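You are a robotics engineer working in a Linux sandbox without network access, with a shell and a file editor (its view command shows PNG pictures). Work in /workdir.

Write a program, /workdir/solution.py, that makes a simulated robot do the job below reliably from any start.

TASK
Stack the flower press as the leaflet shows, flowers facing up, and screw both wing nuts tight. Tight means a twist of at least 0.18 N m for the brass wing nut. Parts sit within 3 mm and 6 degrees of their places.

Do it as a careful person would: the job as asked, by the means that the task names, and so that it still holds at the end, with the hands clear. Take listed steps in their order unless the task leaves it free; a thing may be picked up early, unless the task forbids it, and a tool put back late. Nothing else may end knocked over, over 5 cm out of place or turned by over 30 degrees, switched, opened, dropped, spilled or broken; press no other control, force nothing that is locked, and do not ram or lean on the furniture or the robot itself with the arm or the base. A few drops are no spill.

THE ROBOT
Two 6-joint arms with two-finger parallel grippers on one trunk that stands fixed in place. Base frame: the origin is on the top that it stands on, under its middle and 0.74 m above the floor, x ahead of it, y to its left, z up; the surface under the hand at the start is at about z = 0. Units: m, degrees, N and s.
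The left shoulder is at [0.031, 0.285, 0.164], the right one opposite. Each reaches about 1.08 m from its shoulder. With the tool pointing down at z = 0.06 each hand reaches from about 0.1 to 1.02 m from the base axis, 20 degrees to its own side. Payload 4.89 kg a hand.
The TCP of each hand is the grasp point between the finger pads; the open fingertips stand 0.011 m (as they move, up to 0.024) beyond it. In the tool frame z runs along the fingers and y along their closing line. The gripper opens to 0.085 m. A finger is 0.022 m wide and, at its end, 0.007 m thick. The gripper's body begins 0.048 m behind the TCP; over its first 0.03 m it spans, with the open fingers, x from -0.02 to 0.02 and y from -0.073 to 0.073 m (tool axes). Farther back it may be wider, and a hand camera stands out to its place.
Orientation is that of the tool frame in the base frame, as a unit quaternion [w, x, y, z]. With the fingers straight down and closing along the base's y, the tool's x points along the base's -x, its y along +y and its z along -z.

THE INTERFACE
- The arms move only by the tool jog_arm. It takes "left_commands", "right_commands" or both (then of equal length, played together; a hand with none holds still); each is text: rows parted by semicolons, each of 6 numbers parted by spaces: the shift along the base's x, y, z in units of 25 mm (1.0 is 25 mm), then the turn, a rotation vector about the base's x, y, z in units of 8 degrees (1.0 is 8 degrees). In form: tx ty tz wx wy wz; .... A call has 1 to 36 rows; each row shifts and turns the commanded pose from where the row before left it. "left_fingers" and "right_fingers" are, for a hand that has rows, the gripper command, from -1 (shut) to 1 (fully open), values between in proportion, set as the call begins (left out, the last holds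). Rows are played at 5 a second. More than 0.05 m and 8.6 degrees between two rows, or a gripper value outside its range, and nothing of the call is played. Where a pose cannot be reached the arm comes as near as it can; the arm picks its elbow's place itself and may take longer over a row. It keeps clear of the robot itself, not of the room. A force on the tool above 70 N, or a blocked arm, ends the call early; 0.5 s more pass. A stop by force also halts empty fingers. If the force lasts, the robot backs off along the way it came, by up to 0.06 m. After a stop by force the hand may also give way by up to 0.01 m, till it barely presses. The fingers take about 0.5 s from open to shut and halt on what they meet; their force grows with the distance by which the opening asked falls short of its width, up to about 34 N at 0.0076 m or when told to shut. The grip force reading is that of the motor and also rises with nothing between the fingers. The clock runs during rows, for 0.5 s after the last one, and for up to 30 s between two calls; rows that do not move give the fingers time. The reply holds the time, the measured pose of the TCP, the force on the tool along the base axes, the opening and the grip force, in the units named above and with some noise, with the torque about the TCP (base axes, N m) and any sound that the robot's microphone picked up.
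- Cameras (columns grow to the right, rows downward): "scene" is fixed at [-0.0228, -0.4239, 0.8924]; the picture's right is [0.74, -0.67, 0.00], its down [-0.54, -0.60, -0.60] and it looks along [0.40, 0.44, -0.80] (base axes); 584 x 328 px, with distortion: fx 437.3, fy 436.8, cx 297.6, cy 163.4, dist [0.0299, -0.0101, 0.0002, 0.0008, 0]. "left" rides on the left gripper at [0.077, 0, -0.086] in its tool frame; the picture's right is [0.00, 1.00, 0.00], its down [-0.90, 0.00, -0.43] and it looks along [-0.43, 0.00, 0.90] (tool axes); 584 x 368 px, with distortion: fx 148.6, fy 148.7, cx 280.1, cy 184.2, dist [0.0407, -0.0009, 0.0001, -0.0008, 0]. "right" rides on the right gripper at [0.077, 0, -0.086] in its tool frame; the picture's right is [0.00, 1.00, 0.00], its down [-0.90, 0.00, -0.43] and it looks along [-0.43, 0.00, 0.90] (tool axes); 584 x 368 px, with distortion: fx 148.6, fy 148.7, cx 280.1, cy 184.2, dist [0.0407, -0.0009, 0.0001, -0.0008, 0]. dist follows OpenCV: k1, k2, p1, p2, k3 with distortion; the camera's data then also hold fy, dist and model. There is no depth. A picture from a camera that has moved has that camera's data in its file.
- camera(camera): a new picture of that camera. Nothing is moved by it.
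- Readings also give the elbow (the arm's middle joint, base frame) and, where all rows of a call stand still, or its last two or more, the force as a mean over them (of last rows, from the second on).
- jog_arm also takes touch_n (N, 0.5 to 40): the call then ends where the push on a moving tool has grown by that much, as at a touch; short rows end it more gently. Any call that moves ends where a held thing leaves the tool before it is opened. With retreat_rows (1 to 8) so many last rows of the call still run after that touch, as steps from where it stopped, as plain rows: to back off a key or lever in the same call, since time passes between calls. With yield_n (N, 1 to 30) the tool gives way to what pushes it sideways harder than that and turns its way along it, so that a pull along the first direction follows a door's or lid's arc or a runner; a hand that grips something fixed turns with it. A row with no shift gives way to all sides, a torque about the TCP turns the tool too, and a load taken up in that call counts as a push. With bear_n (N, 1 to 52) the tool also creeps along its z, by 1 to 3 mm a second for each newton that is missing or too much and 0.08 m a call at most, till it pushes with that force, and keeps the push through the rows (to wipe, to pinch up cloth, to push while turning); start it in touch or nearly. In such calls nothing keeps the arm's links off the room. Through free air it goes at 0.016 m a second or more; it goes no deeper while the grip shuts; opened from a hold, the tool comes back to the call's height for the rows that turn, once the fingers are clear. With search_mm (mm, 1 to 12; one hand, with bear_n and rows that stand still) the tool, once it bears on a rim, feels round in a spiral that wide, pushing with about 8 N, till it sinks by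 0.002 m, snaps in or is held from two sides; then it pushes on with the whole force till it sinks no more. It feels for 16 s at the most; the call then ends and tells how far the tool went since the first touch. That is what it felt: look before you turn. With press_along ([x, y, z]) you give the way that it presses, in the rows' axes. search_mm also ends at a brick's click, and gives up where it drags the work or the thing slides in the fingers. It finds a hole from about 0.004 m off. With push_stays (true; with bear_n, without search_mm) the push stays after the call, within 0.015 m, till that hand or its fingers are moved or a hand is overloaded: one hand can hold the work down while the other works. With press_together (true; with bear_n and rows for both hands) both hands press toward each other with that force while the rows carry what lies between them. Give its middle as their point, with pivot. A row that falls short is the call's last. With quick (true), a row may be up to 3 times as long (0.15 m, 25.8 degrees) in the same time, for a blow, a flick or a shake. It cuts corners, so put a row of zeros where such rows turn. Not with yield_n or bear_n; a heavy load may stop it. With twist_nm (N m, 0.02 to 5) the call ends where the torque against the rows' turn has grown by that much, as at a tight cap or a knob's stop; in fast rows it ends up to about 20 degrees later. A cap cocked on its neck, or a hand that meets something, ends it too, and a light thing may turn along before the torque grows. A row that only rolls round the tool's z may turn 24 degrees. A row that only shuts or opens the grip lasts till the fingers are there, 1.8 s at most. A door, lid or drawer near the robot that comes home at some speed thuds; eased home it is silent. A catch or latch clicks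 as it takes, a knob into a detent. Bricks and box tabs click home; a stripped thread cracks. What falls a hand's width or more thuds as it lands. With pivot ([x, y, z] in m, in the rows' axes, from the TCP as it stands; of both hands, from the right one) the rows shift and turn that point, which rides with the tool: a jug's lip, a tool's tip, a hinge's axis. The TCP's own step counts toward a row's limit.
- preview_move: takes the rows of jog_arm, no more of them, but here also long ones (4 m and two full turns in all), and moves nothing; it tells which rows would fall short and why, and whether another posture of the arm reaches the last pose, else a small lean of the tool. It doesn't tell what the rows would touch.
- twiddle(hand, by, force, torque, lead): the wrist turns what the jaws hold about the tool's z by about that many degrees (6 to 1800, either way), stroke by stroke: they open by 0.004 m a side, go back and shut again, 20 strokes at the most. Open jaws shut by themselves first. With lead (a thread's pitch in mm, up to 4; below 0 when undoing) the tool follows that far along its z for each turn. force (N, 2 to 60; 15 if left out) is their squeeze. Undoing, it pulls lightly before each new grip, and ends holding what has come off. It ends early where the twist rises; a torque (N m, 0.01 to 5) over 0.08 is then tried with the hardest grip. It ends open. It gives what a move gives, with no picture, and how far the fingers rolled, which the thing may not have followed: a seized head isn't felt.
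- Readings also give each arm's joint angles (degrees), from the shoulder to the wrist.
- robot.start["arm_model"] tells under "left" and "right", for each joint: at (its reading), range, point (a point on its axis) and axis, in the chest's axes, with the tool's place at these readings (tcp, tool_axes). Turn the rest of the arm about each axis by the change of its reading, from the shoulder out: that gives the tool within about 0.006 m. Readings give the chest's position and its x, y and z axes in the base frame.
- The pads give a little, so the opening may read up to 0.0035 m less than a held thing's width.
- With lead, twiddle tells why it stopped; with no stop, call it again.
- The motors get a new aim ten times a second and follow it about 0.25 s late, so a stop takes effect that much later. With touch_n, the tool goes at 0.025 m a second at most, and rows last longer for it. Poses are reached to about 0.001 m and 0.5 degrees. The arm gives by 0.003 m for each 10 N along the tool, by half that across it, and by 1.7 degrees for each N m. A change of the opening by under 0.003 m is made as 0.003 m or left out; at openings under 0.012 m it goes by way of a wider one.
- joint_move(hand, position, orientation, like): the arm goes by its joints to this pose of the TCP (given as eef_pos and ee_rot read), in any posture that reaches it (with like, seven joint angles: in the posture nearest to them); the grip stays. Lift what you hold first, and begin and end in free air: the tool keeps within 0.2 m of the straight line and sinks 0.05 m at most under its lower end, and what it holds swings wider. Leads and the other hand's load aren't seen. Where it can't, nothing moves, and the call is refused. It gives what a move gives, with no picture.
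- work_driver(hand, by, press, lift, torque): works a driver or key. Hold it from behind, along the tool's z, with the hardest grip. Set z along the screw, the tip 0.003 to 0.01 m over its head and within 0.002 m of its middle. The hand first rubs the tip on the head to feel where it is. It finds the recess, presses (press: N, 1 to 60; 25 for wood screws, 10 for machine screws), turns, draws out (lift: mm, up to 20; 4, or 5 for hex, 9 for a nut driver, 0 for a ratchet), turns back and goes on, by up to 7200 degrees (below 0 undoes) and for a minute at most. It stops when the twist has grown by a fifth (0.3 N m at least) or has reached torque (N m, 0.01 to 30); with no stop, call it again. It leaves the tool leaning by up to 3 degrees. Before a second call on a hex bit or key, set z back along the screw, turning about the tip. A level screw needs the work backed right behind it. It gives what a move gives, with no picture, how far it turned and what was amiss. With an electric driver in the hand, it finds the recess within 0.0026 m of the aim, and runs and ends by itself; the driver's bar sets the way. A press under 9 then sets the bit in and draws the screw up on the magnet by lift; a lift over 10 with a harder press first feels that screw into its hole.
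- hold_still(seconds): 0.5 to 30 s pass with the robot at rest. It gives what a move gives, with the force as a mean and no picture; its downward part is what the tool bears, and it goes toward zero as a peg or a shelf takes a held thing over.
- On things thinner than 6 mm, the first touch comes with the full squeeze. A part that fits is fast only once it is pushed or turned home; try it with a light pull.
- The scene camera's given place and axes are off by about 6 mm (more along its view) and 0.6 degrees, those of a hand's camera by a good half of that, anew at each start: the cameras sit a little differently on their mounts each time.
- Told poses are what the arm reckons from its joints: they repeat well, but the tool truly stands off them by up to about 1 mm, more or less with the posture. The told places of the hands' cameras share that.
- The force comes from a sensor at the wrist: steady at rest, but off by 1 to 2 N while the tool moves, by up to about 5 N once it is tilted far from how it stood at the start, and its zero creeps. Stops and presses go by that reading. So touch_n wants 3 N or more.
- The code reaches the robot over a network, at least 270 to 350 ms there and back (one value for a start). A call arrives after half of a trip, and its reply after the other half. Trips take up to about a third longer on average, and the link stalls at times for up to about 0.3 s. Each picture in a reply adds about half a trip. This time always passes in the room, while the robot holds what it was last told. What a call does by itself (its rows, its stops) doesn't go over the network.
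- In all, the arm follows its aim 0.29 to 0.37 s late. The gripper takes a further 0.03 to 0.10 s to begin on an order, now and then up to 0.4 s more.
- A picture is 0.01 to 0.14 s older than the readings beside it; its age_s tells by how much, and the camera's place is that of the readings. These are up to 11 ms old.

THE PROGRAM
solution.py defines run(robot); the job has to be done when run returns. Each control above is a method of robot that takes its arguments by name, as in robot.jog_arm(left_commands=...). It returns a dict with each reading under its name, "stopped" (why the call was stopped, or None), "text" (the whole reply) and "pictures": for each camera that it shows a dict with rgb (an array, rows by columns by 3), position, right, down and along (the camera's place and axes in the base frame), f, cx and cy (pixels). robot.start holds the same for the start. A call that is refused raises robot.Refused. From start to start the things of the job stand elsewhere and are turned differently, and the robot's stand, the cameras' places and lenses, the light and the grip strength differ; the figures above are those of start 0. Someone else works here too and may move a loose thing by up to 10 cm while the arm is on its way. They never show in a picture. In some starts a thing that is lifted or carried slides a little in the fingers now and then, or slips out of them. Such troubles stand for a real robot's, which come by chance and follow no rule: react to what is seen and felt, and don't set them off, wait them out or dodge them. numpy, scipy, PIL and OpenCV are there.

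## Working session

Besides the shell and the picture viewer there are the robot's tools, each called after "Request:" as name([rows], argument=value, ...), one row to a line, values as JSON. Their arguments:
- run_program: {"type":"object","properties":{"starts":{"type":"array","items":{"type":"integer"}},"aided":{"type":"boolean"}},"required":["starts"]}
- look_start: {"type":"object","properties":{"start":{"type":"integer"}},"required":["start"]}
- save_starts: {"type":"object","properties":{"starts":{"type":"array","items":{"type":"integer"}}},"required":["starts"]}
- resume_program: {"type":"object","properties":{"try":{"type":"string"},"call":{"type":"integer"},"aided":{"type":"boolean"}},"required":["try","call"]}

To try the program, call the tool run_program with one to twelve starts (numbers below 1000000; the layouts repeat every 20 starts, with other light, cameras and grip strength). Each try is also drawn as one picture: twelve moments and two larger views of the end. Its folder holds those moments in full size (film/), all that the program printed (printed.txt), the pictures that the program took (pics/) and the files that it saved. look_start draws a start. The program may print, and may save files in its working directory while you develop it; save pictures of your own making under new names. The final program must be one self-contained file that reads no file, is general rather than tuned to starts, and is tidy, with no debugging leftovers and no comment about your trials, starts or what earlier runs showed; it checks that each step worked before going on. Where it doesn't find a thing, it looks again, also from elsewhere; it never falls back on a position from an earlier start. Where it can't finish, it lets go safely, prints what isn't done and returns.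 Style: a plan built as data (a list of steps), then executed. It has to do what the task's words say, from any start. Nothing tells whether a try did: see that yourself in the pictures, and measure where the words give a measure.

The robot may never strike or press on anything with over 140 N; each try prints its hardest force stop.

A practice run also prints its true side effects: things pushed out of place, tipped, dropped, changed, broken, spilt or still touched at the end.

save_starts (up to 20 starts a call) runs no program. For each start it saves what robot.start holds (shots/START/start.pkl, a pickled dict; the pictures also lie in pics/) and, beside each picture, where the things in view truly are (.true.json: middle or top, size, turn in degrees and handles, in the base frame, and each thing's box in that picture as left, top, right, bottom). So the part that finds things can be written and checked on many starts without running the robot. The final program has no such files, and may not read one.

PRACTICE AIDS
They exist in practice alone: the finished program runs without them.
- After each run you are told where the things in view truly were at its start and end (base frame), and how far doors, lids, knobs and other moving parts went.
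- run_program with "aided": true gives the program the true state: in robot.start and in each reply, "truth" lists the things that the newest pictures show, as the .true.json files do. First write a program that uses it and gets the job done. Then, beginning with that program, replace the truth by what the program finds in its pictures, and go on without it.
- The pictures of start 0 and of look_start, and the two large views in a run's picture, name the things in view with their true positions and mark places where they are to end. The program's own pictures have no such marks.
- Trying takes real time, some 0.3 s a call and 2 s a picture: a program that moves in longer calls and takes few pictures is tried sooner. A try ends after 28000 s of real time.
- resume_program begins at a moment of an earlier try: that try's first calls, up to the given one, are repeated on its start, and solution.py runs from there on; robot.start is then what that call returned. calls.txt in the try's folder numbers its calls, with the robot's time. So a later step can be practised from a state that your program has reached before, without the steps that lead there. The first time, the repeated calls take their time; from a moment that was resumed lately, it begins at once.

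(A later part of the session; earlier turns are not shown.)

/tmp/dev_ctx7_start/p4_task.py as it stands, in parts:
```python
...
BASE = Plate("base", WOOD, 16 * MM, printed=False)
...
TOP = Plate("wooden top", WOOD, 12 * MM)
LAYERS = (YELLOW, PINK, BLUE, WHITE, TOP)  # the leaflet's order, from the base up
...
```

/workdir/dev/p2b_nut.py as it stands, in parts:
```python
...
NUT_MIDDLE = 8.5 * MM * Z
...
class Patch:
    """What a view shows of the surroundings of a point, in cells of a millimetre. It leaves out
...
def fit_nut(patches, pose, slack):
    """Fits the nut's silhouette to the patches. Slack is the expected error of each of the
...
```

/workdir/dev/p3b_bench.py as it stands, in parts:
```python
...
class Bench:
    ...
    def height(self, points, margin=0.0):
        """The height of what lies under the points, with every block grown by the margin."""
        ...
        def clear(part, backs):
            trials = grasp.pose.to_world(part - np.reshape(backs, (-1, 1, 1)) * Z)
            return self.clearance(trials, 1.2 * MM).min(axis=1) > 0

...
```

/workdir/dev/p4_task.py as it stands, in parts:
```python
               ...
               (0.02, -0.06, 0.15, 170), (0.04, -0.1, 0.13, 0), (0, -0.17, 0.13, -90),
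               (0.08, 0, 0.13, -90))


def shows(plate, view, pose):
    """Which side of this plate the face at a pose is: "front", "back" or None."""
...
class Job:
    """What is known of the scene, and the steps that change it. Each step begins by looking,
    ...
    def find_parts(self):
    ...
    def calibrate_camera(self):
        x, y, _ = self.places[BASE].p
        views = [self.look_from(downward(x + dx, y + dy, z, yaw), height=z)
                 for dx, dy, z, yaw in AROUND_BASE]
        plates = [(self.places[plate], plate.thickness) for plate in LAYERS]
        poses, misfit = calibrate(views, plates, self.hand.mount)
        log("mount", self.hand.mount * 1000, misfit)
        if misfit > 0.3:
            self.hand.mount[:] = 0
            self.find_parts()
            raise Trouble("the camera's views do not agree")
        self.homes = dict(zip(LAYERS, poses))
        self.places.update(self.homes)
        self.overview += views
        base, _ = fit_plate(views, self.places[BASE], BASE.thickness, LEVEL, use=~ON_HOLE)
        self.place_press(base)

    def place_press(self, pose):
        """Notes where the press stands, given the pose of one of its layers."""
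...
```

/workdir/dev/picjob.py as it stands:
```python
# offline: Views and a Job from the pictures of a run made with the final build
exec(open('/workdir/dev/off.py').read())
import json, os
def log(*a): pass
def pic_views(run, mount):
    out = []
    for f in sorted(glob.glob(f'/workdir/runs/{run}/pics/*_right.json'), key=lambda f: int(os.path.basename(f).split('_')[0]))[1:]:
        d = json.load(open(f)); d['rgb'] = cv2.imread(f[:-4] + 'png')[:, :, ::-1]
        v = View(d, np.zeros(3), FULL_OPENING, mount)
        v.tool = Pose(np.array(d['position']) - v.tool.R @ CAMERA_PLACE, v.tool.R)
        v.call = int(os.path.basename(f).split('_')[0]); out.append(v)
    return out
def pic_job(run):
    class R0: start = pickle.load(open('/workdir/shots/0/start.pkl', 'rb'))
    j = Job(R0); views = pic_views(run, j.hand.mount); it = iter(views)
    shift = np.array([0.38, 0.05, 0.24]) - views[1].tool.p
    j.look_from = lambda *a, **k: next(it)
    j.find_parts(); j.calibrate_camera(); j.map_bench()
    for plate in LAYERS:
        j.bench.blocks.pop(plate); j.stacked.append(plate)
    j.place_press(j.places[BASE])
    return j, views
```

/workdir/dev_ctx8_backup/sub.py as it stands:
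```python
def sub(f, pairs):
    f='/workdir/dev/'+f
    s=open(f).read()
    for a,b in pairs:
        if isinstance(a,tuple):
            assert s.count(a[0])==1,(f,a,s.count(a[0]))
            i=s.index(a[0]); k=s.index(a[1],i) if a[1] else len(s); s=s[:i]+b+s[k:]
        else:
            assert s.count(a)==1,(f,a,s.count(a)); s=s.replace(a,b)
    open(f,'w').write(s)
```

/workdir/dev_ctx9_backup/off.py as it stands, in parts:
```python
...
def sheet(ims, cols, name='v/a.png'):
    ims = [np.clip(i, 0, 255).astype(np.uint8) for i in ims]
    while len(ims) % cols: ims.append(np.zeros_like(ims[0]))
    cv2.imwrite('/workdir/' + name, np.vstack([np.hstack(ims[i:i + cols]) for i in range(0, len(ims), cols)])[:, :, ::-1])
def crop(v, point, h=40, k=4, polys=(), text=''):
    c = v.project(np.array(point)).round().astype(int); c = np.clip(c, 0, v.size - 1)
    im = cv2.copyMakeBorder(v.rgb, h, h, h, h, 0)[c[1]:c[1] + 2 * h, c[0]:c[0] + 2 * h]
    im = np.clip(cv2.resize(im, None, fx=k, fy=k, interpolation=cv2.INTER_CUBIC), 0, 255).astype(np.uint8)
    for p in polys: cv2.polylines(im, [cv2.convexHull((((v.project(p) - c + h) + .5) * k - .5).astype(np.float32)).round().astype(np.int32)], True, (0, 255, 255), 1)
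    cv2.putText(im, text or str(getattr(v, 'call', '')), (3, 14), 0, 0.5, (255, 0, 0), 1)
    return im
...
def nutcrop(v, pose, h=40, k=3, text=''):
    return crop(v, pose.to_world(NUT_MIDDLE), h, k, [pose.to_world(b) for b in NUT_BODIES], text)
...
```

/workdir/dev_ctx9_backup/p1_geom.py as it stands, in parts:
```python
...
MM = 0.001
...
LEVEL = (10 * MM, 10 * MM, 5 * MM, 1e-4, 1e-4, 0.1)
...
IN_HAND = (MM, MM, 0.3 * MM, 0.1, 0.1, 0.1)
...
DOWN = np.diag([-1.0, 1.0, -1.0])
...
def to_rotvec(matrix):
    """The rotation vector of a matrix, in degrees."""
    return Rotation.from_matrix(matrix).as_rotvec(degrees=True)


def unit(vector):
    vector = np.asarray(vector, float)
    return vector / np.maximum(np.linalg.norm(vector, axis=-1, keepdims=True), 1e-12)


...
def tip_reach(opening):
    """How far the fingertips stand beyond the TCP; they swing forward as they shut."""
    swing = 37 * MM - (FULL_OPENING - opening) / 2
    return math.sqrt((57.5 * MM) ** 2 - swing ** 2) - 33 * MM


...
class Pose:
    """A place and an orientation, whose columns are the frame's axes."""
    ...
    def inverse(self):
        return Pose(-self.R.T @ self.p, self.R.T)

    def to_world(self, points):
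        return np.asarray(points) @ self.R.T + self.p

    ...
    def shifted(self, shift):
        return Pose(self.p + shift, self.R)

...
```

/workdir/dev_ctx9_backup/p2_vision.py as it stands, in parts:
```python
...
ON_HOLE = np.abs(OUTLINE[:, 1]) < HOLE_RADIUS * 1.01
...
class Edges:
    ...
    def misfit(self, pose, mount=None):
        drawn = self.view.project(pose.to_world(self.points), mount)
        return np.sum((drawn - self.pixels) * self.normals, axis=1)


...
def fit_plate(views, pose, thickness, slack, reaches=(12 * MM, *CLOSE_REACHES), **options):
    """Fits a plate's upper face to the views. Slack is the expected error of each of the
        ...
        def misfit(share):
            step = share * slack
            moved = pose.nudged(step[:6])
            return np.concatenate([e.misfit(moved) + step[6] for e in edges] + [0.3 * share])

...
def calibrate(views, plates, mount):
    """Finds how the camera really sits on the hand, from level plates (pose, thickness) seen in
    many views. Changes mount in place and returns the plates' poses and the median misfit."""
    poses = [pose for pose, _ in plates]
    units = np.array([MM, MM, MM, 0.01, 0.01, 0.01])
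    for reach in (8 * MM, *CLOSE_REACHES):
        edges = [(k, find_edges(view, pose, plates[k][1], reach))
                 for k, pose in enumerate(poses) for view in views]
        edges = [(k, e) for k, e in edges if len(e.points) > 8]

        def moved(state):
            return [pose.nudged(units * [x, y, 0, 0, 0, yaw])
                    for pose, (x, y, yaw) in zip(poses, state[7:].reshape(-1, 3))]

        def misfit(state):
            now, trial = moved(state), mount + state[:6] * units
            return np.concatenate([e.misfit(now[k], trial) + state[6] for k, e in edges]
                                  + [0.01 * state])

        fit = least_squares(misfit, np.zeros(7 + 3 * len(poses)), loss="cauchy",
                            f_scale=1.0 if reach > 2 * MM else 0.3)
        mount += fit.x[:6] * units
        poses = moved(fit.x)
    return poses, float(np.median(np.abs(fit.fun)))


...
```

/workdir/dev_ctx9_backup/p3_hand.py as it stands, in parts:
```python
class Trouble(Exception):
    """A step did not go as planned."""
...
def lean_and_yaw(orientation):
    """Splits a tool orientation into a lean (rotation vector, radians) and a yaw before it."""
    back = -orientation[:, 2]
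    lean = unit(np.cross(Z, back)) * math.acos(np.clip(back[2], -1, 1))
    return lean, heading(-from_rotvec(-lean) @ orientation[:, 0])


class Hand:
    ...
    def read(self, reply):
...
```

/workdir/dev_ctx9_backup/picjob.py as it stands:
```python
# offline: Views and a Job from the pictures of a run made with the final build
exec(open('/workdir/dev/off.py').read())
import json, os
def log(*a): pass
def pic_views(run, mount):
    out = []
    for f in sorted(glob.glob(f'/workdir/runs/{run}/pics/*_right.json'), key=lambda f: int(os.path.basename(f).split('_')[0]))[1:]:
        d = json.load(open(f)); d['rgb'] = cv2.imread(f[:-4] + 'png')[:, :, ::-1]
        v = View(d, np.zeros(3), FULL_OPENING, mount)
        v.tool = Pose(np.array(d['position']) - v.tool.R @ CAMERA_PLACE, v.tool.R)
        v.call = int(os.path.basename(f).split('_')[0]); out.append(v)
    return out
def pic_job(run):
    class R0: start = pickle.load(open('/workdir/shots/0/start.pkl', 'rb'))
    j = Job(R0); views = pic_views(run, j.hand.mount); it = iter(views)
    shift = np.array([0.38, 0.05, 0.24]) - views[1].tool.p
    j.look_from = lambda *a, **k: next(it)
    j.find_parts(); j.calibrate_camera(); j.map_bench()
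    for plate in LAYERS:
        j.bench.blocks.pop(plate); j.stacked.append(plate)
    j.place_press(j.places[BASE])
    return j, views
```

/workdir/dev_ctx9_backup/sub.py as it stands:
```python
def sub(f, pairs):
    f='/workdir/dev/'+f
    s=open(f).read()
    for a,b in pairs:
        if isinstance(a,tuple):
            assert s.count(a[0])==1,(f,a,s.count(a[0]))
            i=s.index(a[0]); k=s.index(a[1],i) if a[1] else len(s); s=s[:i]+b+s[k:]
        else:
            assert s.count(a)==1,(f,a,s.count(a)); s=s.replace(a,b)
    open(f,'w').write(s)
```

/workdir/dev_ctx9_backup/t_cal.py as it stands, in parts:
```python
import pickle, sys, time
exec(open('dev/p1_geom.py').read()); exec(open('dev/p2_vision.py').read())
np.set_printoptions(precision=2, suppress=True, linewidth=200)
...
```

View /workdir/v/a.png

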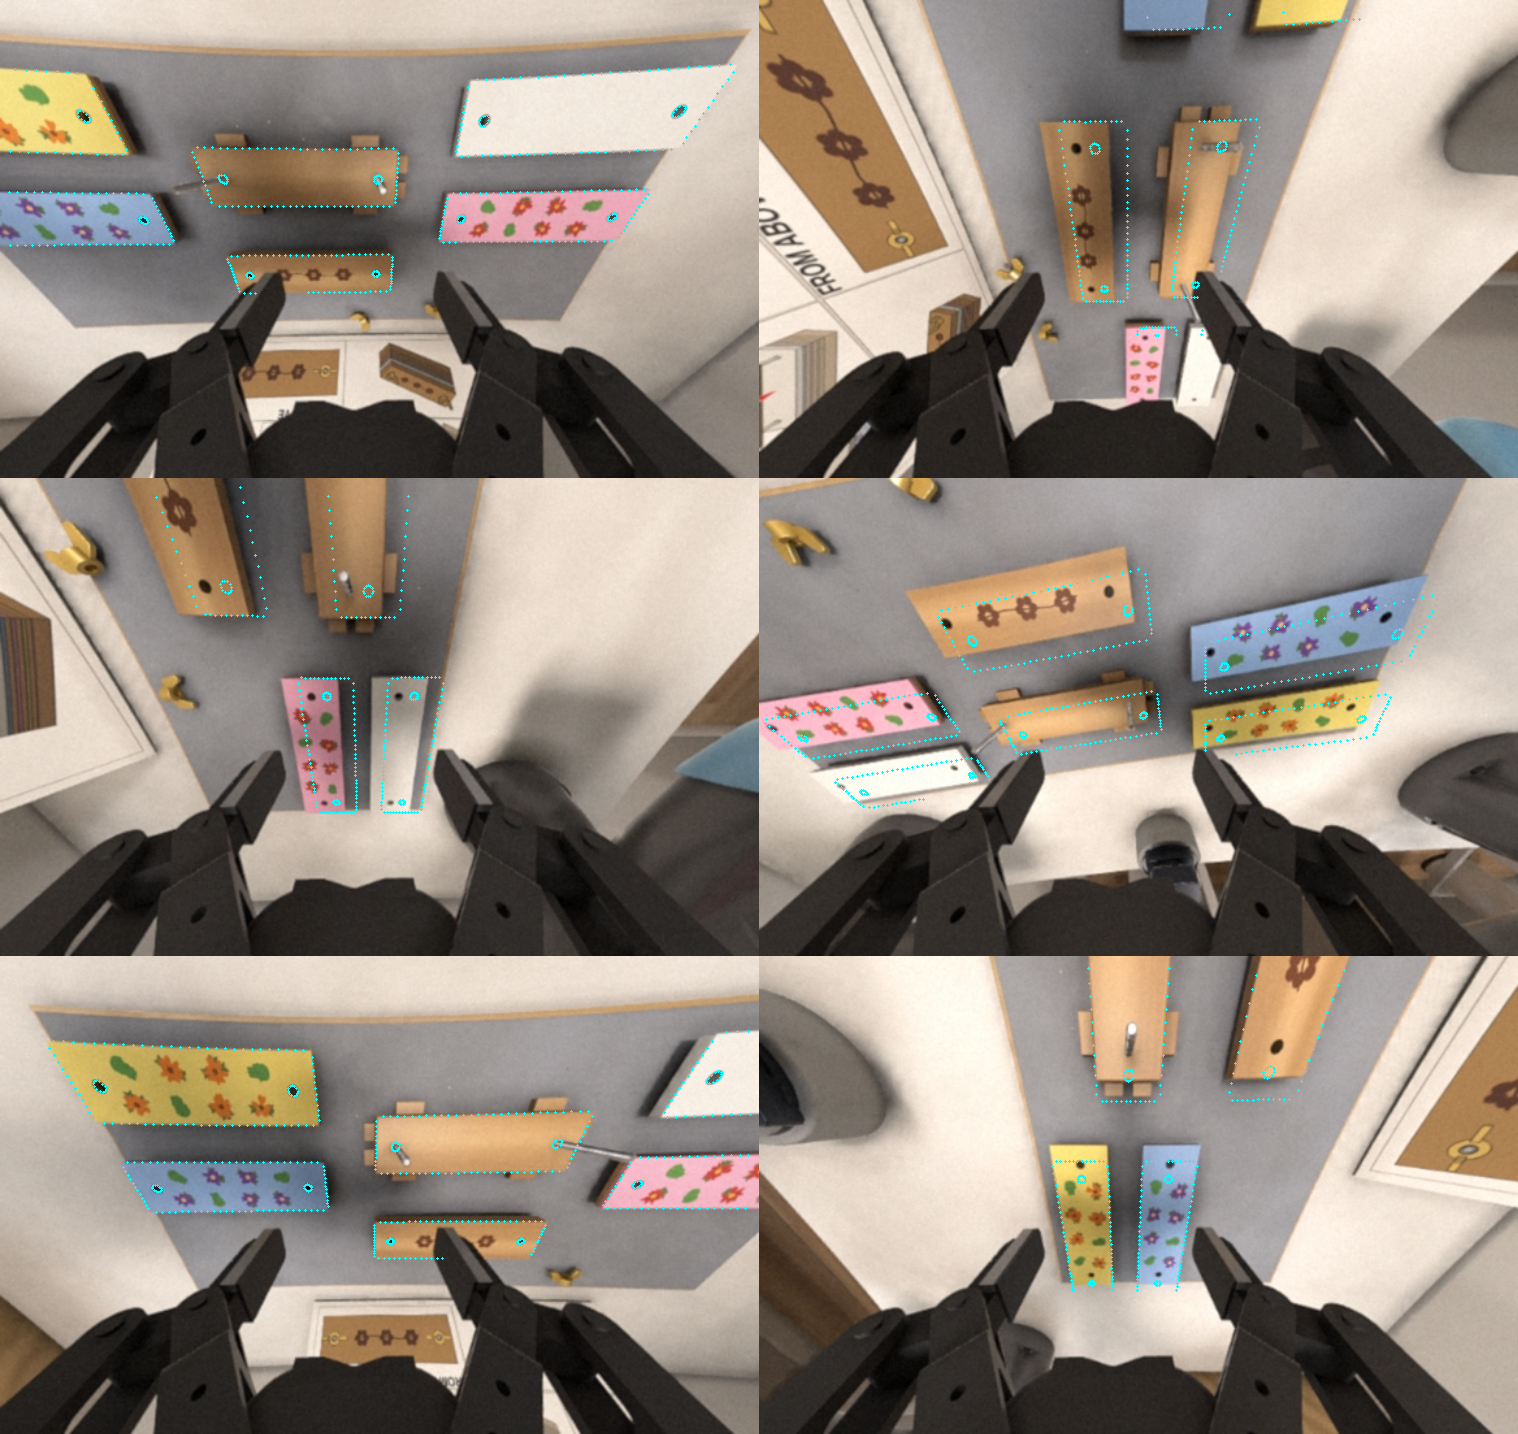

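```bash
cd /workdir; cat > /tmp/e.py <<'E'
exec(open('/workdir/dev/sub.py').read())
sub('p2_vision.py', [
('''many views. Changes mount in place and returns the plates' poses and the median misfit."""''',
 '''many views. Changes mount in place. Returns the plates' poses and the share of their outlines
    that the views confirm."""'''),
('''        edges = [(k, e) for k, e in edges if len(e.points) > 8]
''','''        expected = sum(e.expected for _, e in edges)
        edges = [(k, e) for k, e in edges if len(e.points) > 8]
'''),
('''    return poses, float(np.median(np.abs(fit.fun)))
''','''    return poses, np.sum(np.abs(fit.fun[:-len(fit.x)]) < 0.6) / max(expected, 1)
'''),
])
sub('p4_task.py', [
(('        plates = [(self.places[plate], plate.thickness) for plate in LAYERS]', '        self.homes = dict(zip'), '''        for shift in MOUNT_SHIFTS:  # the parts' places were seen with the camera, and shift with it
            self.hand.mount[:] = *shift, 0, 0, 0
            along = self.overview[1].tool.R @ shift
            plates = [(self.places[plate].shifted(along), plate.thickness) for plate in LAYERS]
            poses, share = calibrate(views, plates, self.hand.mount)
            log("mount", shift * 1000, self.hand.mount * 1000, share)
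            if share > 0.7:
                break
        else:
            self.hand.mount[:] = 0
            self.find_parts()
            raise Trouble("the camera's views do not agree")
'''),
('''        base, _ = fit_plate(views, self.places[BASE], BASE.thickness, LEVEL, use=~ON_HOLE)
        self.place_press(base)
''','''        base = self.places[BASE].shifted(poses[-1].p - sighted.p)
        self.place_press(fit_plate(views, base, BASE.thickness, LEVEL, use=~ON_HOLE)[0])
'''),
('''        x, y, _ = self.places[BASE].p
''','''        (x, y, _), sighted = self.places[BASE].p, self.places[TOP]
'''),
('''               (0.08, 0, 0.13, -90))
''','''               (0.08, 0, 0.13, -90))
MOUNT_SHIFTS = sorted((np.array([x, y, 0]) * MM for x in range(-14, 15, 7)
                       for y in range(-14, 15, 7)), key=np.linalg.norm)
'''),
])
E
python3 /tmp/e.py; cat > dev/t_mount.py <<'E'
exec(open('/workdir/dev/picjob.py').read())
# usage: t_mount.py SIGMA_MM N RUN...   (adds an error to the told camera place; checks the calibration)
L=[]
def log(*a):
    if a[0]=='mount': L.append(round(float(a[3]),2))
class R0: start = pickle.load(open('/workdir/shots/0/start.pkl', 'rb'))
size=float(sys.argv[1]); rng=np.random.default_rng(int(sys.argv[3][-3:])+int(size))
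def go(run,err):
    j = Job(R0); V = pic_views(run, j.hand.mount)[:10]; it = iter(V)
    for v in V: v.tool=v.tool.shifted(v.tool.R@err)
    j.look_from = lambda *a, **k: next(it); L.clear(); t=time.time()
    try:
        j.find_parts(); j.calibrate_camera()
    except (Trouble,StopIteration,RuntimeError) as e:
        return None,None,repr(e),list(L)
    return j.hand.mount[:3]+err, np.array(j.bolts), '%.0fs'%(time.time()-t), list(L)
for run in sys.argv[3:]:
    m0,b0,t,l=go(run,np.zeros(3)); print(run[-3:],'mount',None if m0 is None else m0*1000,None if b0 is None else b0[0]*1000,t,l,flush=True)
    for _ in range(int(sys.argv[2])):
        want=unit(rng.normal(size=3))*size*MM
        m,b,t,l=go(run,m0-want)
        print('     error',want*1000,'-> bolts off',None if b is None else '%.2f'%(np.abs(b-b0).max()*1000),t,l,flush=True)
E
(python3 dev/t_mount.py 0 0 $(cd runs; ls -d 024_*) > /tmp/m1.txt 2>&1 &  python3 dev/t_mount.py 0 0 $(cd runs; ls -d 025_*) > /tmp/m2.txt 2>&1; wait); cat /tmp/m1.txt /tmp/m2.txt
```

```text
200 mount [ 2.98 -2.44 -3.56] [263.81 -30.28  79.  ] 8s [0.99]
201 mount [-1.56 -0.32 -2.72] [264.6   16.33  79.  ] 9s [0.94]
202 mount [0.54 1.22 4.49] [314.41 -82.28  79.  ] 7s [0.93]
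203 mount [-3.79  4.26 -2.39] [265.57  19.03  79.  ] 7s [0.99]
204 mount [ 0.56 -1.45  1.5 ] [265.73  17.38  79.  ] 7s [0.97]
205 mount [ 3.04 -0.88 -2.75] [266.8   17.06  79.  ] 7s [0.99]
206 mount [-1.35 -0.42 -0.44] [266.32  18.37  79.  ] 6s [0.99]
207 mount [-0.63 -2.09  3.69] [265.57  18.47  79.  ] 8s [0.92]
208 mount [-3.12  0.04  6.48] [265.11  16.8   79.  ] 6s [0.98]
209 mount [-1.49 -4.43  1.68] [264.02  17.08  79.  ] 7s [0.99]
210 mount [ 0.84 -3.91 -5.19] [316.71 -82.37  79.  ] 8s [0.98]
211 mount [-1.01 -3.31  6.09] [266.92  18.01  79.  ] 8s [0.99]
212 mount [-0.98  1.67 -0.2 ] [314.71 -29.68  79.  ] 8s [0.98]
213 mount [1.17 2.47 4.96] [265.27  16.71  79.  ] 10s [0.98]
214 mount [-0.27 -0.57 -5.41] [264.   16.6  79. ] 7s [0.99]
215 mount [-0.5   1.84 -2.66] [314.07  19.01  79.  ] 7s [0.96]
216 mount [ 1.28 -0.1  -2.45] [264.9   16.37  79.  ] 7s [0.99]
217 mount [-0.62  1.44 11.04] [314.65 -33.51  79.  ] 7s [0.96]
218 mount [ 1.81  1.59 -5.46] [263.66  18.15  79.  ] 6s [0.99]
219 mount [-7.03  3.34  8.5 ] [265.19  19.6   79.  ] 17s [0.6, 0.9]
220 mount [-1.55 -0.54 -1.74] [266.81 -31.07  79.  ] 10s [0.97]
221 mount [0.58 0.05 1.09] [264.4   16.24  79.  ] 8s [0.99]
222 mount [-0.83  0.06 -1.74] [313.6  -82.36  79.  ] 8s [0.97]
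223 mount [-3.81  1.78 -2.75] [265.65  19.33  79.  ] 5s [0.99]
```

```bash
cd /workdir; sed -i 's/            if share > 0.7:\n                break//' dev/p4_task.py; python3 - <<'E'
exec(open('/workdir/dev/sub.py').read())
sub('p4_task.py', [('''            if share > 0.7:
                break''','''            if share > 0.8:
                break''')])
E
(timeout 560 python3 dev/t_mount.py 13 3 024_start200 024_start202 024_start207 025_start217 025_start219 > /tmp/m1.txt 2>&1 &  timeout 560 python3 dev/t_mount.py 17 3 024_start201 024_start210 025_start215 025_start222 > /tmp/m2.txt 2>&1; wait); cat /tmp/m1.txt /tmp/m2.txt
```

```text
200 mount [ 2.98 -2.44 -3.56] [263.81 -30.28  79.  ] 9s [0.99]
     error [  2.95 -12.29  -3.04] -> bolts off 0.01 14s [0.58, 0.61, 0.98]
     error [  3.42   0.69 -12.52] -> bolts off 0.00 14s [0.99]
     error [ 6.75 11.07  0.96] -> bolts off 0.01 62s [0.62, 0.58, 0.51, 0.61, 0.57, 0.6, 0.51, 0.58, 0.97]
202 mount [0.54 1.22 4.49] [314.41 -82.28  79.  ] 8s [0.93]
     error [-6.94 -7.87 -7.67] -> bolts off 0.06 19s [0.59, 0.85]
     error [10.06  0.41 -8.22] -> bolts off 0.00 30s [0.48, 0.48, 0.57, 0.49, 0.93]
     error [-8.95 -8.94  2.99] -> bolts off 0.03 20s [0.6, 0.93]
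207 mount [-0.63 -2.09  3.69] [265.57  18.47  79.  ] 15s [0.92]
     error [  2.12 -10.32   7.61] -> bolts off 0.01 16s [0.54, 0.59, 0.91]
     error [ 1.53 12.78  1.79] -> bolts off 0.02 35s [0.57, 0.61, 0.55, 0.92]
     error [-5.59 11.63  1.61] -> bolts off 0.03 52s [0.61, 0.56, 0.52, 0.59, 0.55, 0.56, 0.91]
217 mount [-0.62  1.44 11.04] [314.65 -33.51  79.  ] 10s [0.96]
     error [-4.45 12.14 -1.37] -> bolts off 0.02 55s [0.59, 0.56, 0.52, 0.57, 0.58, 0.55, 0.97]
     error [ 9.83  1.36 -8.39] -> bolts off 0.01 48s [0.51, 0.5, 0.59, 0.51, 0.96]
     error [  3.36   4.25 -11.82] -> bolts off 0.02 9s [0.96]
219 mount [-7.03  3.34  8.5 ] [265.19  19.6   79.  ] 20s [0.6, 0.9]
     error [  7.68  -2.11 -10.27] -> bolts off 0.02 46s [0.54, 0.41, 0.58, 0.51, 0.96]
     error [-9.41  2.23  8.69] -> bolts off 0.02 33s [0.35, 0.96]
201 mount [-1.56 -0.32 -2.72] [264.6   16.33  79.  ] 7s [0.94]
     error [12.37 -9.36  6.96] -> bolts off 0.03 48s [0.58, 0.55, 0.49, 0.56, 0.94]
     error [ 5.34 13.46 -8.9 ] -> bolts off 0.02 36s [0.51, 0.58, 0.52, 0.94]
     error [  6.07 -12.26 -10.09] -> bolts off 0.02 33s [0.23, 0.5, 0.94]
210 mount [ 0.84 -3.91 -5.19] [316.71 -82.37  79.  ] 9s [0.98]
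     error [ -7.07   8.91 -12.63] -> bolts off 0.03 58s [0.59, 0.5, 0.61, 0.32, 0.36, 0.16, 0.98]
     error [-10.31  -1.39 -13.44] -> bolts off 0.03 113s [0.14, 0.21, 0.27, 0.2, 0.26, 0.33, 0.16, 0.23, 0.14, 0.98]
     error [ 3.76 10.15 13.11] -> bolts off 0.02 40s [0.26, 0.58, 0.41, 0.9]
215 mount [-0.5   1.84 -2.66] [314.07  19.01  79.  ] 9s [0.96]
     error [ -7.15   1.93 -15.3 ] -> bolts off None Trouble('the base is not in sight') []
     error [-11.31 -11.69   4.93] -> bolts off 0.02 49s [0.63, 0.61, 0.52, 0.6, 0.6, 0.96]
     error [-11.79   0.25  12.25] -> bolts off 0.01 29s [0.38, 0.96]
222 mount [-0.83  0.06 -1.74] [313.6  -82.36  79.  ] 10s [0.97]
     error [-11.33   7.69  10.07] -> bolts off 0.02 79s [0.6, 0.59, 0.43, 0.35, 0.35, 0.23, 0.96]
```

```bash
cd /workdir; pgrep -fa t_mount
sed -n '/def calibrate_camera/,/def place_press/p' dev/p4_task.py; cat > /tmp/a.py <<'E'
exec(open('/workdir/dev/picjob.py').read())
run=sys.argv[1]
j, V = pic_job(run)
ims=[]
for v in V:
    if int(sys.argv[2])<v.call<int(sys.argv[3]):
        c=v.tool.p.copy(); c[2]=j.bench.height(c[None])[0]+0.008
        if v.tool.p[2]>0.2: continue
        print(v.call,v.tool.p*1000,round(lean_and_yaw(v.tool.R)[1]),round(180-v.tool.tilt))
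        ims.append(crop(v,c,40,2))
sheet(ims,10)
E
python3 /tmp/a.py 025_start217 440 700
```

```text
    def calibrate_camera(self):
        (x, y, _), sighted = self.places[BASE].p, self.places[TOP]
        views = [self.look_from(downward(x + dx, y + dy, z, yaw), height=z)
                 for dx, dy, z, yaw in AROUND_BASE]
        for shift in MOUNT_SHIFTS:  # the parts' places were seen with the camera, and shift with it
            self.hand.mount[:] = *shift, 0, 0, 0
            along = self.overview[1].tool.R @ shift
            plates = [(self.places[plate].shifted(along), plate.thickness) for plate in LAYERS]
            poses, share = calibrate(views, plates, self.hand.mount)
            log("mount", shift * 1000, self.hand.mount * 1000, share)
            if share > 0.8:
                break
        else:
            self.hand.mount[:] = 0
            self.find_parts()
            raise Trouble("the camera's views do not agree")
        self.homes = dict(zip(LAYERS, poses))
        self.places.update(self.homes)
        self.overview += views
        base = self.places[BASE].shifted(poses[-1].p - sighted.p)
        self.place_press(fit_plate(views, base, BASE.thickness, LEVEL, use=~ON_HOLE)[0])

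    def place_press(self, pose):
453 [314.84  59.01 129.54] 70 0
456 [315.41  58.84 129.47] 0 0
460 [314.5   58.73 129.88] -70 0
463 [316.03 186.98 114.93] 90 0
466 [313.88  34.58 114.99] -90 0
469 [315.48  62.75 123.31] 44 0
483 [315.23  62.64  98.41] 44 0
486 [315.53 111.7  116.38] -158 0
496 [315.16  59.09 129.29] 70 0
500 [314.37  59.41 129.7 ] 0 0
503 [315.22  58.8  129.3 ] -70 0
506 [316.68 186.78 114.4 ] 90 0
509 [314.74  34.87 114.72] -90 0
512 [314.42  58.24 123.05] 81 0
526 [314.66  58.45  98.34] 81 0
529 [315.34 111.83 115.99] -158 0
539 [313.9   59.18 128.51] 70 0
542 [315.25  58.85 129.27] 0 0
546 [315.01  58.31 129.91] -70 0
549 [316.99 188.9  114.89] 90 0
552 [315.39  34.63 115.15] -90 0
555 [314.06  58.42 123.43] -100 0
568 [314.41  58.78  98.67] -100 0
573 [314.08 112.94 116.43] -158 0
582 [314.91  59.28 129.3 ] 70 0
585 [315.16  58.91 129.17] 0 0
588 [314.97  58.57 129.73] -70 0
591 [316.69 189.06 115.47] 90 0
594 [314.82  36.93 114.32] -90 0
597 [314.45  58.41 123.79] -99 0
611 [315.47  58.92  97.62] -99 0
615 [315.27 112.28 116.09] -158 0
624 [314.83  59.21 129.48] 70 0
627 [315.08  59.14 129.1 ] 0 0
630 [314.76  58.76 129.66] -70 0
634 [317.21 189.21 114.8 ] 90 0
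637 [314.72  34.48 114.72] -90 0
640 [315.36  57.87 123.16] -101 0
651 [315.7   57.89  98.74] -101 0
655 [315.33 109.59 116.55] -158 0
669 [314.38  59.22 129.26] 70 0
672 [314.42  59.05 129.1 ] 0 0
675 [315.6   58.57 129.87] -70 0
678 [317.21 188.6  114.74] 90 0
681 [315.14  36.96 114.66] -90 0
684 [314.89  58.26 123.64] -101 0
698 [314.71  58.68  97.49] -101 0
```

View /workdir/v/a.png

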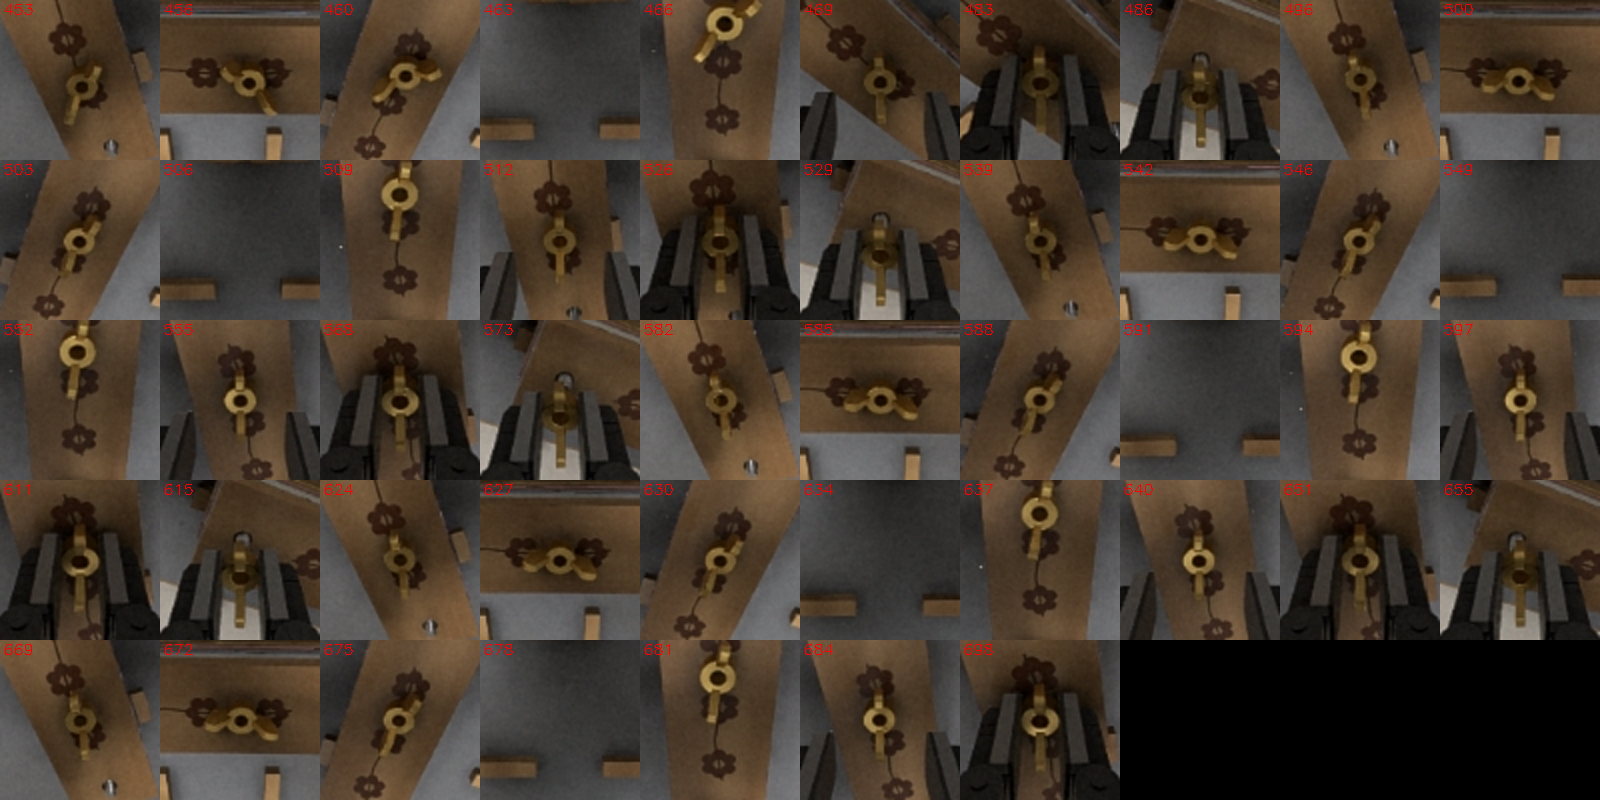

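```bash
cd /workdir; cat > dev/t_slid.py <<'E'
exec(open('/workdir/dev/picjob.py').read())
ims=[]
def inhand(j,v,held):
    v.opening=0.0145
    exp=v.tool@held; patch=Patch(v,exp.to_world(NUT_MIDDLE),j.bench)
    seen,ov=fit_nut([patch],exp,IN_HAND)
    return v.tool.inverse()@seen,ov,patch,seen
for run in sys.argv[1:]:
    try: j, V = pic_job(run)
    except Trouble: continue
    held=Pose(np.array([0,0,tip_reach(0.015)+0.0025]),DOWN)
    for a,b in zip(V,V[1:]):
        if b.tool.p[2]<0.12 and min(math.dist(b.tool.p[:2],x[:2]) for x in j.bolts)<0.005 and b.tool.tilt>178 and b.call>200:
            (p,o,pa,sa),(q,o2,pb,sb)=inhand(j,a,held),inhand(j,b,held)
            d=(q.to_world(NUT_MIDDLE)-p.to_world(NUT_MIDDLE))*1000
            print(run[-3:],a.call,b.call,'before',(p.to_world(NUT_MIDDLE)-held.to_world(NUT_MIDDLE))*1000,to_rotvec(p.R@held.R.T),'%.2f'%o,'slid',d,'%.2f'%np.linalg.norm(d),to_rotvec(q.R@held.R.T),'%.2f'%o2,flush=True)
            for v,s,pt in ((a,sa,pa),(b,sb,pb)):
                ims.append(nutcrop(v,s,32,4)); ims.append(cv2.resize(np.dstack([pt.brass*255,pt.brass*255,np.maximum(pt.brass*255,~pt.seen*120)]),(256,256),interpolation=0))
if len(sys.argv)==2: sheet(ims[-16:],4)
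E
python3 dev/t_slid.py 025_start217
```

```text
217 293 296 before [ 1.12 -0.82  0.06] [ 6.11 -5.28 -0.92] 0.73 slid [-0.7   0.87 -0.04] 1.11 [2.55 6.68 0.72] 0.77
217 483 486 before [-2.2  -0.52 -0.02] [15.59  7.93  0.31] 0.72 slid [ 1.5   0.52 -0.02] 1.59 [4.24 3.43 1.26] 0.79
217 526 529 before [-2.14 -0.57 -0.05] [ 4.55 11.05 -0.47] 0.72 slid [2.18 0.34 0.05] 2.20 [ 2.19  3.63 -0.75] 0.80
217 568 573 before [-1.07 -0.11 -0.01] [6.89 3.48 1.42] 0.79 slid [1.2 0.1 0. ] 1.20 [-2.03  4.44 -2.18] 0.80
217 611 615 before [-2.25  0.13 -0.03] [-7.08  2.68 -0.88] 0.78 slid [ 1.75 -0.34 -0.01] 1.78 [2.15 3.03 0.79] 0.77
217 651 655 before [-0.59  0.5  -0.  ] [-6.77  7.16 -0.34] 0.77 slid [ 1.29 -0.67  0.02] 1.46 [ 0.76  5.46 -0.48] 0.75
217 698 702 before [-2.2  -0.15 -0.01] [-5.01 -0.31 -2.54] 0.76 slid [ 1.9  -0.03 -0.01] 1.90 [-1.79 -0.06 -2.51] 0.78
217 739 742 before [-1.41  0.38 -0.05] [ 3.12 10.43  2.6 ] 0.75 slid [ 0.94 -0.6   0.01] 1.12 [-0.81  7.34 -2.34] 0.80
```

View /workdir/v/a.png

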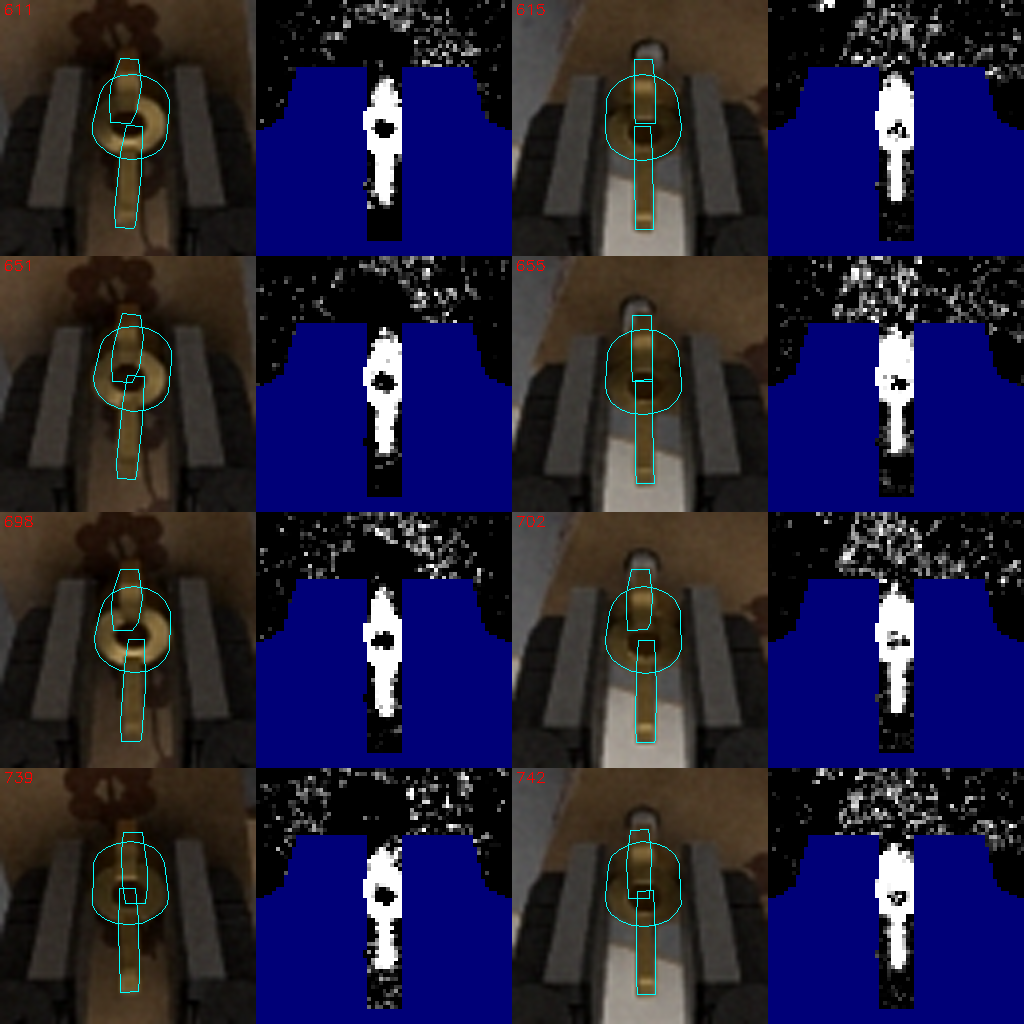

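```bash
cd /workdir; (python3 dev/t_slid.py $(cd runs; ls -d 024_*) > /tmp/m1.txt 2>&1 &  python3 dev/t_slid.py $(cd runs; ls -d 025_*) > /tmp/m2.txt 2>&1; wait); cat /tmp/m1.txt /tmp/m2.txt | cut -c1-130
```

```text
200 294 297 before [-1.85 -0.15 -0.01] [9.04 3.99 0.98] 0.72 slid [ 0.57  0.77 -0.04] 0.96 [2.75 5.54 1.81] 0.81
200 479 482 before [-0.82  0.38 -0.02] [0.11 4.05 1.96] 0.72 slid [-0.02  0.29 -0.03] 0.29 [1.66 4.81 2.71] 0.79
202 298 301 before [-1.19  0.7  -0.04] [3.45 3.2  1.73] 0.80 slid [ 0.43 -0.52 -0.01] 0.67 [-0.59  9.11 -1.81] 0.86
202 507 511 before [-1.27  0.7  -0.02] [2.83 6.56 2.51] 0.81 slid [ 0.47 -0.56 -0.03] 0.74 [-0.89  8.79 -1.45] 0.87
203 303 307 before [-1.23 -0.15 -0.03] [-6.75  3.8  -0.82] 0.82 slid [0.68 0.42 0.02] 0.79 [3.01 3.02 7.21] 0.83
203 487 491 before [-0.98 -0.09  0.01] [-6.08  2.27 -1.95] 0.79 slid [ 0.24  0.15 -0.05] 0.29 [-2.47  8.06 -0.58] 0.85
204 286 290 before [-1.37 -0.09 -0.05] [-3.12 12.43 -1.96] 0.77 slid [ 0.92  0.17 -0.01] 0.93 [0.66 4.63 0.62] 0.78
204 317 321 before [-2.89  0.43 -0.02] [4.78 7.23 2.6 ] 0.80 slid [ 2.13  0.11 -0.02] 2.13 [1.64 1.63 2.7 ] 0.78
204 351 355 before [-1.68  0.37 -0.06] [-3.98  9.27 -0.9 ] 0.81 slid [ 1.16 -0.38  0.02] 1.22 [ 1.9   7.1  -0.14] 0.81
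204 388 392 before [-1.31  0.07  0.  ] [3.38 2.86 1.08] 0.78 slid [1.66 0.55 0.02] 1.75 [-1.91 -0.92  0.69] 0.75
204 421 425 before [-1.4   0.18 -0.01] [-1.32  3.26  0.23] 0.78 slid [ 0.51  0.1  -0.03] 0.52 [ 0.79 11.35  1.92] 0.80
204 600 603 before [-3.28  0.55 -0.08] [-6.59  4.79 -1.03] 0.79 slid [ 1.35 -0.46  0.02] 1.42 [-2.72  7.03 -2.36] 0.84
204 629 633 before [-1.93  0.19 -0.02] [4.63 8.4  1.14] 0.77 slid [ 1.43  0.15 -0.  ] 1.44 [2.63 6.36 0.94] 0.80
204 666 671 before [-1.57  0.02 -0.02] [-3.39  3.67 -2.42] 0.82 slid [ 0.89  0.21 -0.02] 0.91 [-1.85  7.54 -1.31] 0.85
205 290 294 before [-0.72 -0.43 -0.02] [-6.33 11.54 -3.32] 0.80 slid [ 0.37  0.58 -0.  ] 0.69 [-1.08 11.13  0.6 ] 0.82
205 467 470 before [-1.36 -0.46 -0.05] [-3.11 10.04 -2.08] 0.84 slid [-0.57  0.6  -0.01] 0.83 [ 2.16 10.55  0.83] 0.87
207 354 357 before [-0.52  0.02 -0.  ] [3.5  5.58 1.94] 0.77 slid [ 0.48  0.27 -0.  ] 0.55 [2.89 8.31 1.95] 0.78
208 334 338 before [-1.92 -0.83  0.01] [-6.8  15.69 -3.49] 0.85 slid [ 1.37  0.56 -0.04] 1.48 [-5.03  9.36 -1.63] 0.81
208 369 372 before [-1.04  0.63 -0.06] [3.53 7.34 3.21] 0.82 slid [ 0.93 -0.5   0.03] 1.06 [ 0.82  9.18 -0.18] 0.78
208 549 553 before [-1.77  0.21 -0.07] [ 1.52 11.55  1.02] 0.85 slid [ 0.7  -0.28  0.01] 0.75 [-1.49 10.51 -1.96] 0.83
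209 305 308 before [-1.19  0.78 -0.01] [-0.3  12.14  0.36] 0.84 slid [ 0.69 -0.22  0.  ] 0.72 [2.26 7.92 1.94] 0.80
209 484 487 before [-1.54  0.45 -0.02] [5.55 3.86 4.02] 0.82 slid [-0.21  0.14 -0.02] 0.25 [1.07 4.89 3.44] 0.84
210 309 313 before [-0.93  0.36 -0.03] [ 0.99 -0.31  0.7 ] 0.73 slid [0.48 0.18 0.01] 0.51 [2.89 2.39 1.97] 0.72
210 499 502 before [-1.79  0.15 -0.01] [ 1.48 -2.65  0.17] 0.75 slid [ 0.82  0.45 -0.03] 0.94 [1.4  0.11 1.91] 0.80
211 306 310 before [-0.7   0.3  -0.04] [ 0.   11.42  0.48] 0.83 slid [0.88 0.05 0.05] 0.88 [1.32 4.74 1.25] 0.82
211 493 497 before [-1.86  0.36 -0.07] [1.04 7.34 2.41] 0.86 slid [ 0.98 -0.12  0.02] 0.99 [-0.51  4.76  1.15] 0.83
212 291 294 before [-0.98  0.21  0.01] [-7.73  4.39 -0.66] 0.69 slid [ 0.82  0.01 -0.03] 0.83 [-1.81  6.5   0.1 ] 0.72
212 478 482 before [-0.52  0.11  0.01] [-8.87  9.96 -3.31] 0.77 slid [ 0.92  0.72 -0.02] 1.17 [ 0.21 -2.24  3.34] 0.77
212 520 524 before [-3.33  0.37 -0.04] [5.73 7.49 2.07] 0.83 slid [ 2.78  0.28 -0.04] 2.79 [-0.26  0.03  2.55] 0.75
212 562 566 before [-1.74  0.17 -0.04] [-4.45  9.57 -2.57] 0.83 slid [ 0.89 -0.12  0.01] 0.90 [ 0.61  9.72 -0.43] 0.76
213 390 393 before [-1.64  0.03  0.01] [-3.12  3.78 -1.46] 0.69 slid [-0.36 -2.23 -0.05] 2.26 [-8.93 17.71  2.16] 0.71
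213 433 437 before [-1.19  0.02 -0.04] [ 0.41 13.89 -0.9 ] 0.81 slid [ 0.11 -0.06  0.  ] 0.12 [-2.79  8.87 -3.03] 0.81
213 803 806 before [-0.78  0.05  0.01] [-2.03 -0.29 -1.93] 0.70 slid [ 0.4   0.25 -0.02] 0.47 [-2.63  7.2  -0.92] 0.82
214 301 304 before [1.63 0.21 0.02] [ 0.2  -3.93  0.82] 0.61 slid [-1.66  0.44 -0.04] 1.72 [2.59 2.42 3.89] 0.72
214 345 349 before [-2.55  0.34 -0.03] [-4.58 10.83 -1.78] 0.81 slid [ 1.19 -0.09 -0.  ] 1.20 [-2.26  4.54 -1.5 ] 0.74
214 528 531 before [0.2  0.66 0.04] [-9.63 -3.88 -1.33] 0.72 slid [ 0.03 -0.03 -0.04] 0.06 [3.23 1.34 2.13] 0.78
215 376 380 before [-0.56 -0.06  0.01] [-5.56  3.44 -1.75] 0.80 slid [0.57 0.63 0.06] 0.85 [2.93 2.34 8.4 ] 0.73
215 420 424 before [-1.1   0.19 -0.03] [-2.94 13.15 -3.62] 0.83 slid [ 0.2  -0.6  -0.01] 0.63 [-1.98 14.81 -5.05] 0.81
215 624 627 before [-1.64 -0.41 -0.02] [-2.84 11.88 -1.39] 0.78 slid [ 0.32  0.25 -0.03] 0.40 [ 2.58 11.04  1.41] 0.85
216 301 304 before [-0.12 -0.15  0.02] [6.64 4.19 3.07] 0.70 slid [-0.12  0.72  0.01] 0.73 [-0.11 -0.03  9.18] 0.72
216 487 490 before [-0.03 -0.54  0.04] [-9.39  8.33 -6.01] 0.75 slid [0.39 0.02 0.  ] 0.39 [-2.11 -0.2  -9.52] 0.72
217 293 296 before [ 1.12 -0.82  0.06] [ 6.11 -5.28 -0.92] 0.73 slid [-0.7   0.87 -0.04] 1.11 [2.55 6.68 0.72] 0.77
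217 483 486 before [-2.2  -0.52 -0.02] [15.59  7.93  0.31] 0.72 slid [ 1.5   0.52 -0.02] 1.59 [4.24 3.43 1.26] 0.79
217 526 529 before [-2.14 -0.57 -0.05] [ 4.55 11.05 -0.47] 0.72 slid [2.18 0.34 0.05] 2.20 [ 2.19  3.63 -0.75] 0.80
217 568 573 before [-1.07 -0.11 -0.01] [6.89 3.48 1.42] 0.79 slid [1.2 0.1 0. ] 1.20 [-2.03  4.44 -2.18] 0.80
217 611 615 before [-2.25  0.13 -0.03] [-7.08  2.68 -0.88] 0.78 slid [ 1.75 -0.34 -0.01] 1.78 [2.15 3.03 0.79] 0.77
217 651 655 before [-0.59  0.5  -0.  ] [-6.77  7.16 -0.34] 0.77 slid [ 1.29 -0.67  0.02] 1.46 [ 0.76  5.46 -0.48] 0.75
217 698 702 before [-2.2  -0.15 -0.01] [-5.01 -0.31 -2.54] 0.76 slid [ 1.9  -0.03 -0.01] 1.90 [-1.79 -0.06 -2.51] 0.78
217 739 742 before [-1.41  0.38 -0.05] [ 3.12 10.43  2.6 ] 0.75 slid [ 0.94 -0.6   0.01] 1.12 [-0.81  7.34 -2.34] 0.80
218 302 305 before [-0.47  0.28 -0.  ] [-6.18  0.89 -0.86] 0.81 slid [-0.11  0.14 -0.02] 0.18 [0.59 8.38 2.05] 0.82
218 485 488 before [-0.44  0.42 -0.01] [ 6.21 13.72  3.76] 0.84 slid [-0.3  -0.26 -0.03] 0.40 [-1.72 10.7   0.41] 0.86
220 378 382 before [-0.51  0.21  0.01] [-6.93 15.37 -1.84] 0.75 slid [ 0.36  0.43 -0.03] 0.57 [-0.15 13.38  2.23] 0.80
220 565 568 before [-1.31  0.75 -0.01] [-11.78   7.16  -0.62] 0.79 slid [ 0.48 -0.23 -0.03] 0.53 [0.32 7.63 2.34] 0.84
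221 290 293 before [-0.26  0.06  0.02] [-7.69  3.43 -1.5 ] 0.72 slid [ 0.2   0.35 -0.02] 0.40 [2.09 8.81 3.89] 0.82
221 475 479 before [-0.29 -0.09 -0.01] [-3.99 -0.67 -1.56] 0.75 slid [-0.82  0.17 -0.04] 0.84 [0.81 8.13 1.43] 0.81
222 333 337 before [-0.73 -0.14  0.  ] [ 4.01  7.9  -1.05] 0.80 slid [0.91 0.17 0.  ] 0.92 [-1.39  6.78 -1.49] 0.80
222 535 538 before [-1.58 -0.07 -0.03] [ 6.24 10.16  1.94] 0.75 slid [ 0.57 -0.1  -0.02] 0.58 [-3.25 12.4  -1.82] 0.85
223 302 306 before [-1.17  0.56 -0.02] [ 4.96 11.78  2.66] 0.86 slid [ 0.85 -0.61  0.  ] 1.05 [-2.   10.72 -1.96] 0.85
223 485 489 before [-1.93  0.09 -0.05] [-3.37 10.92 -2.75] 0.86 slid [ 0.75 -0.2   0.02] 0.77 [-2.24  7.21 -3.38] 0.85
```

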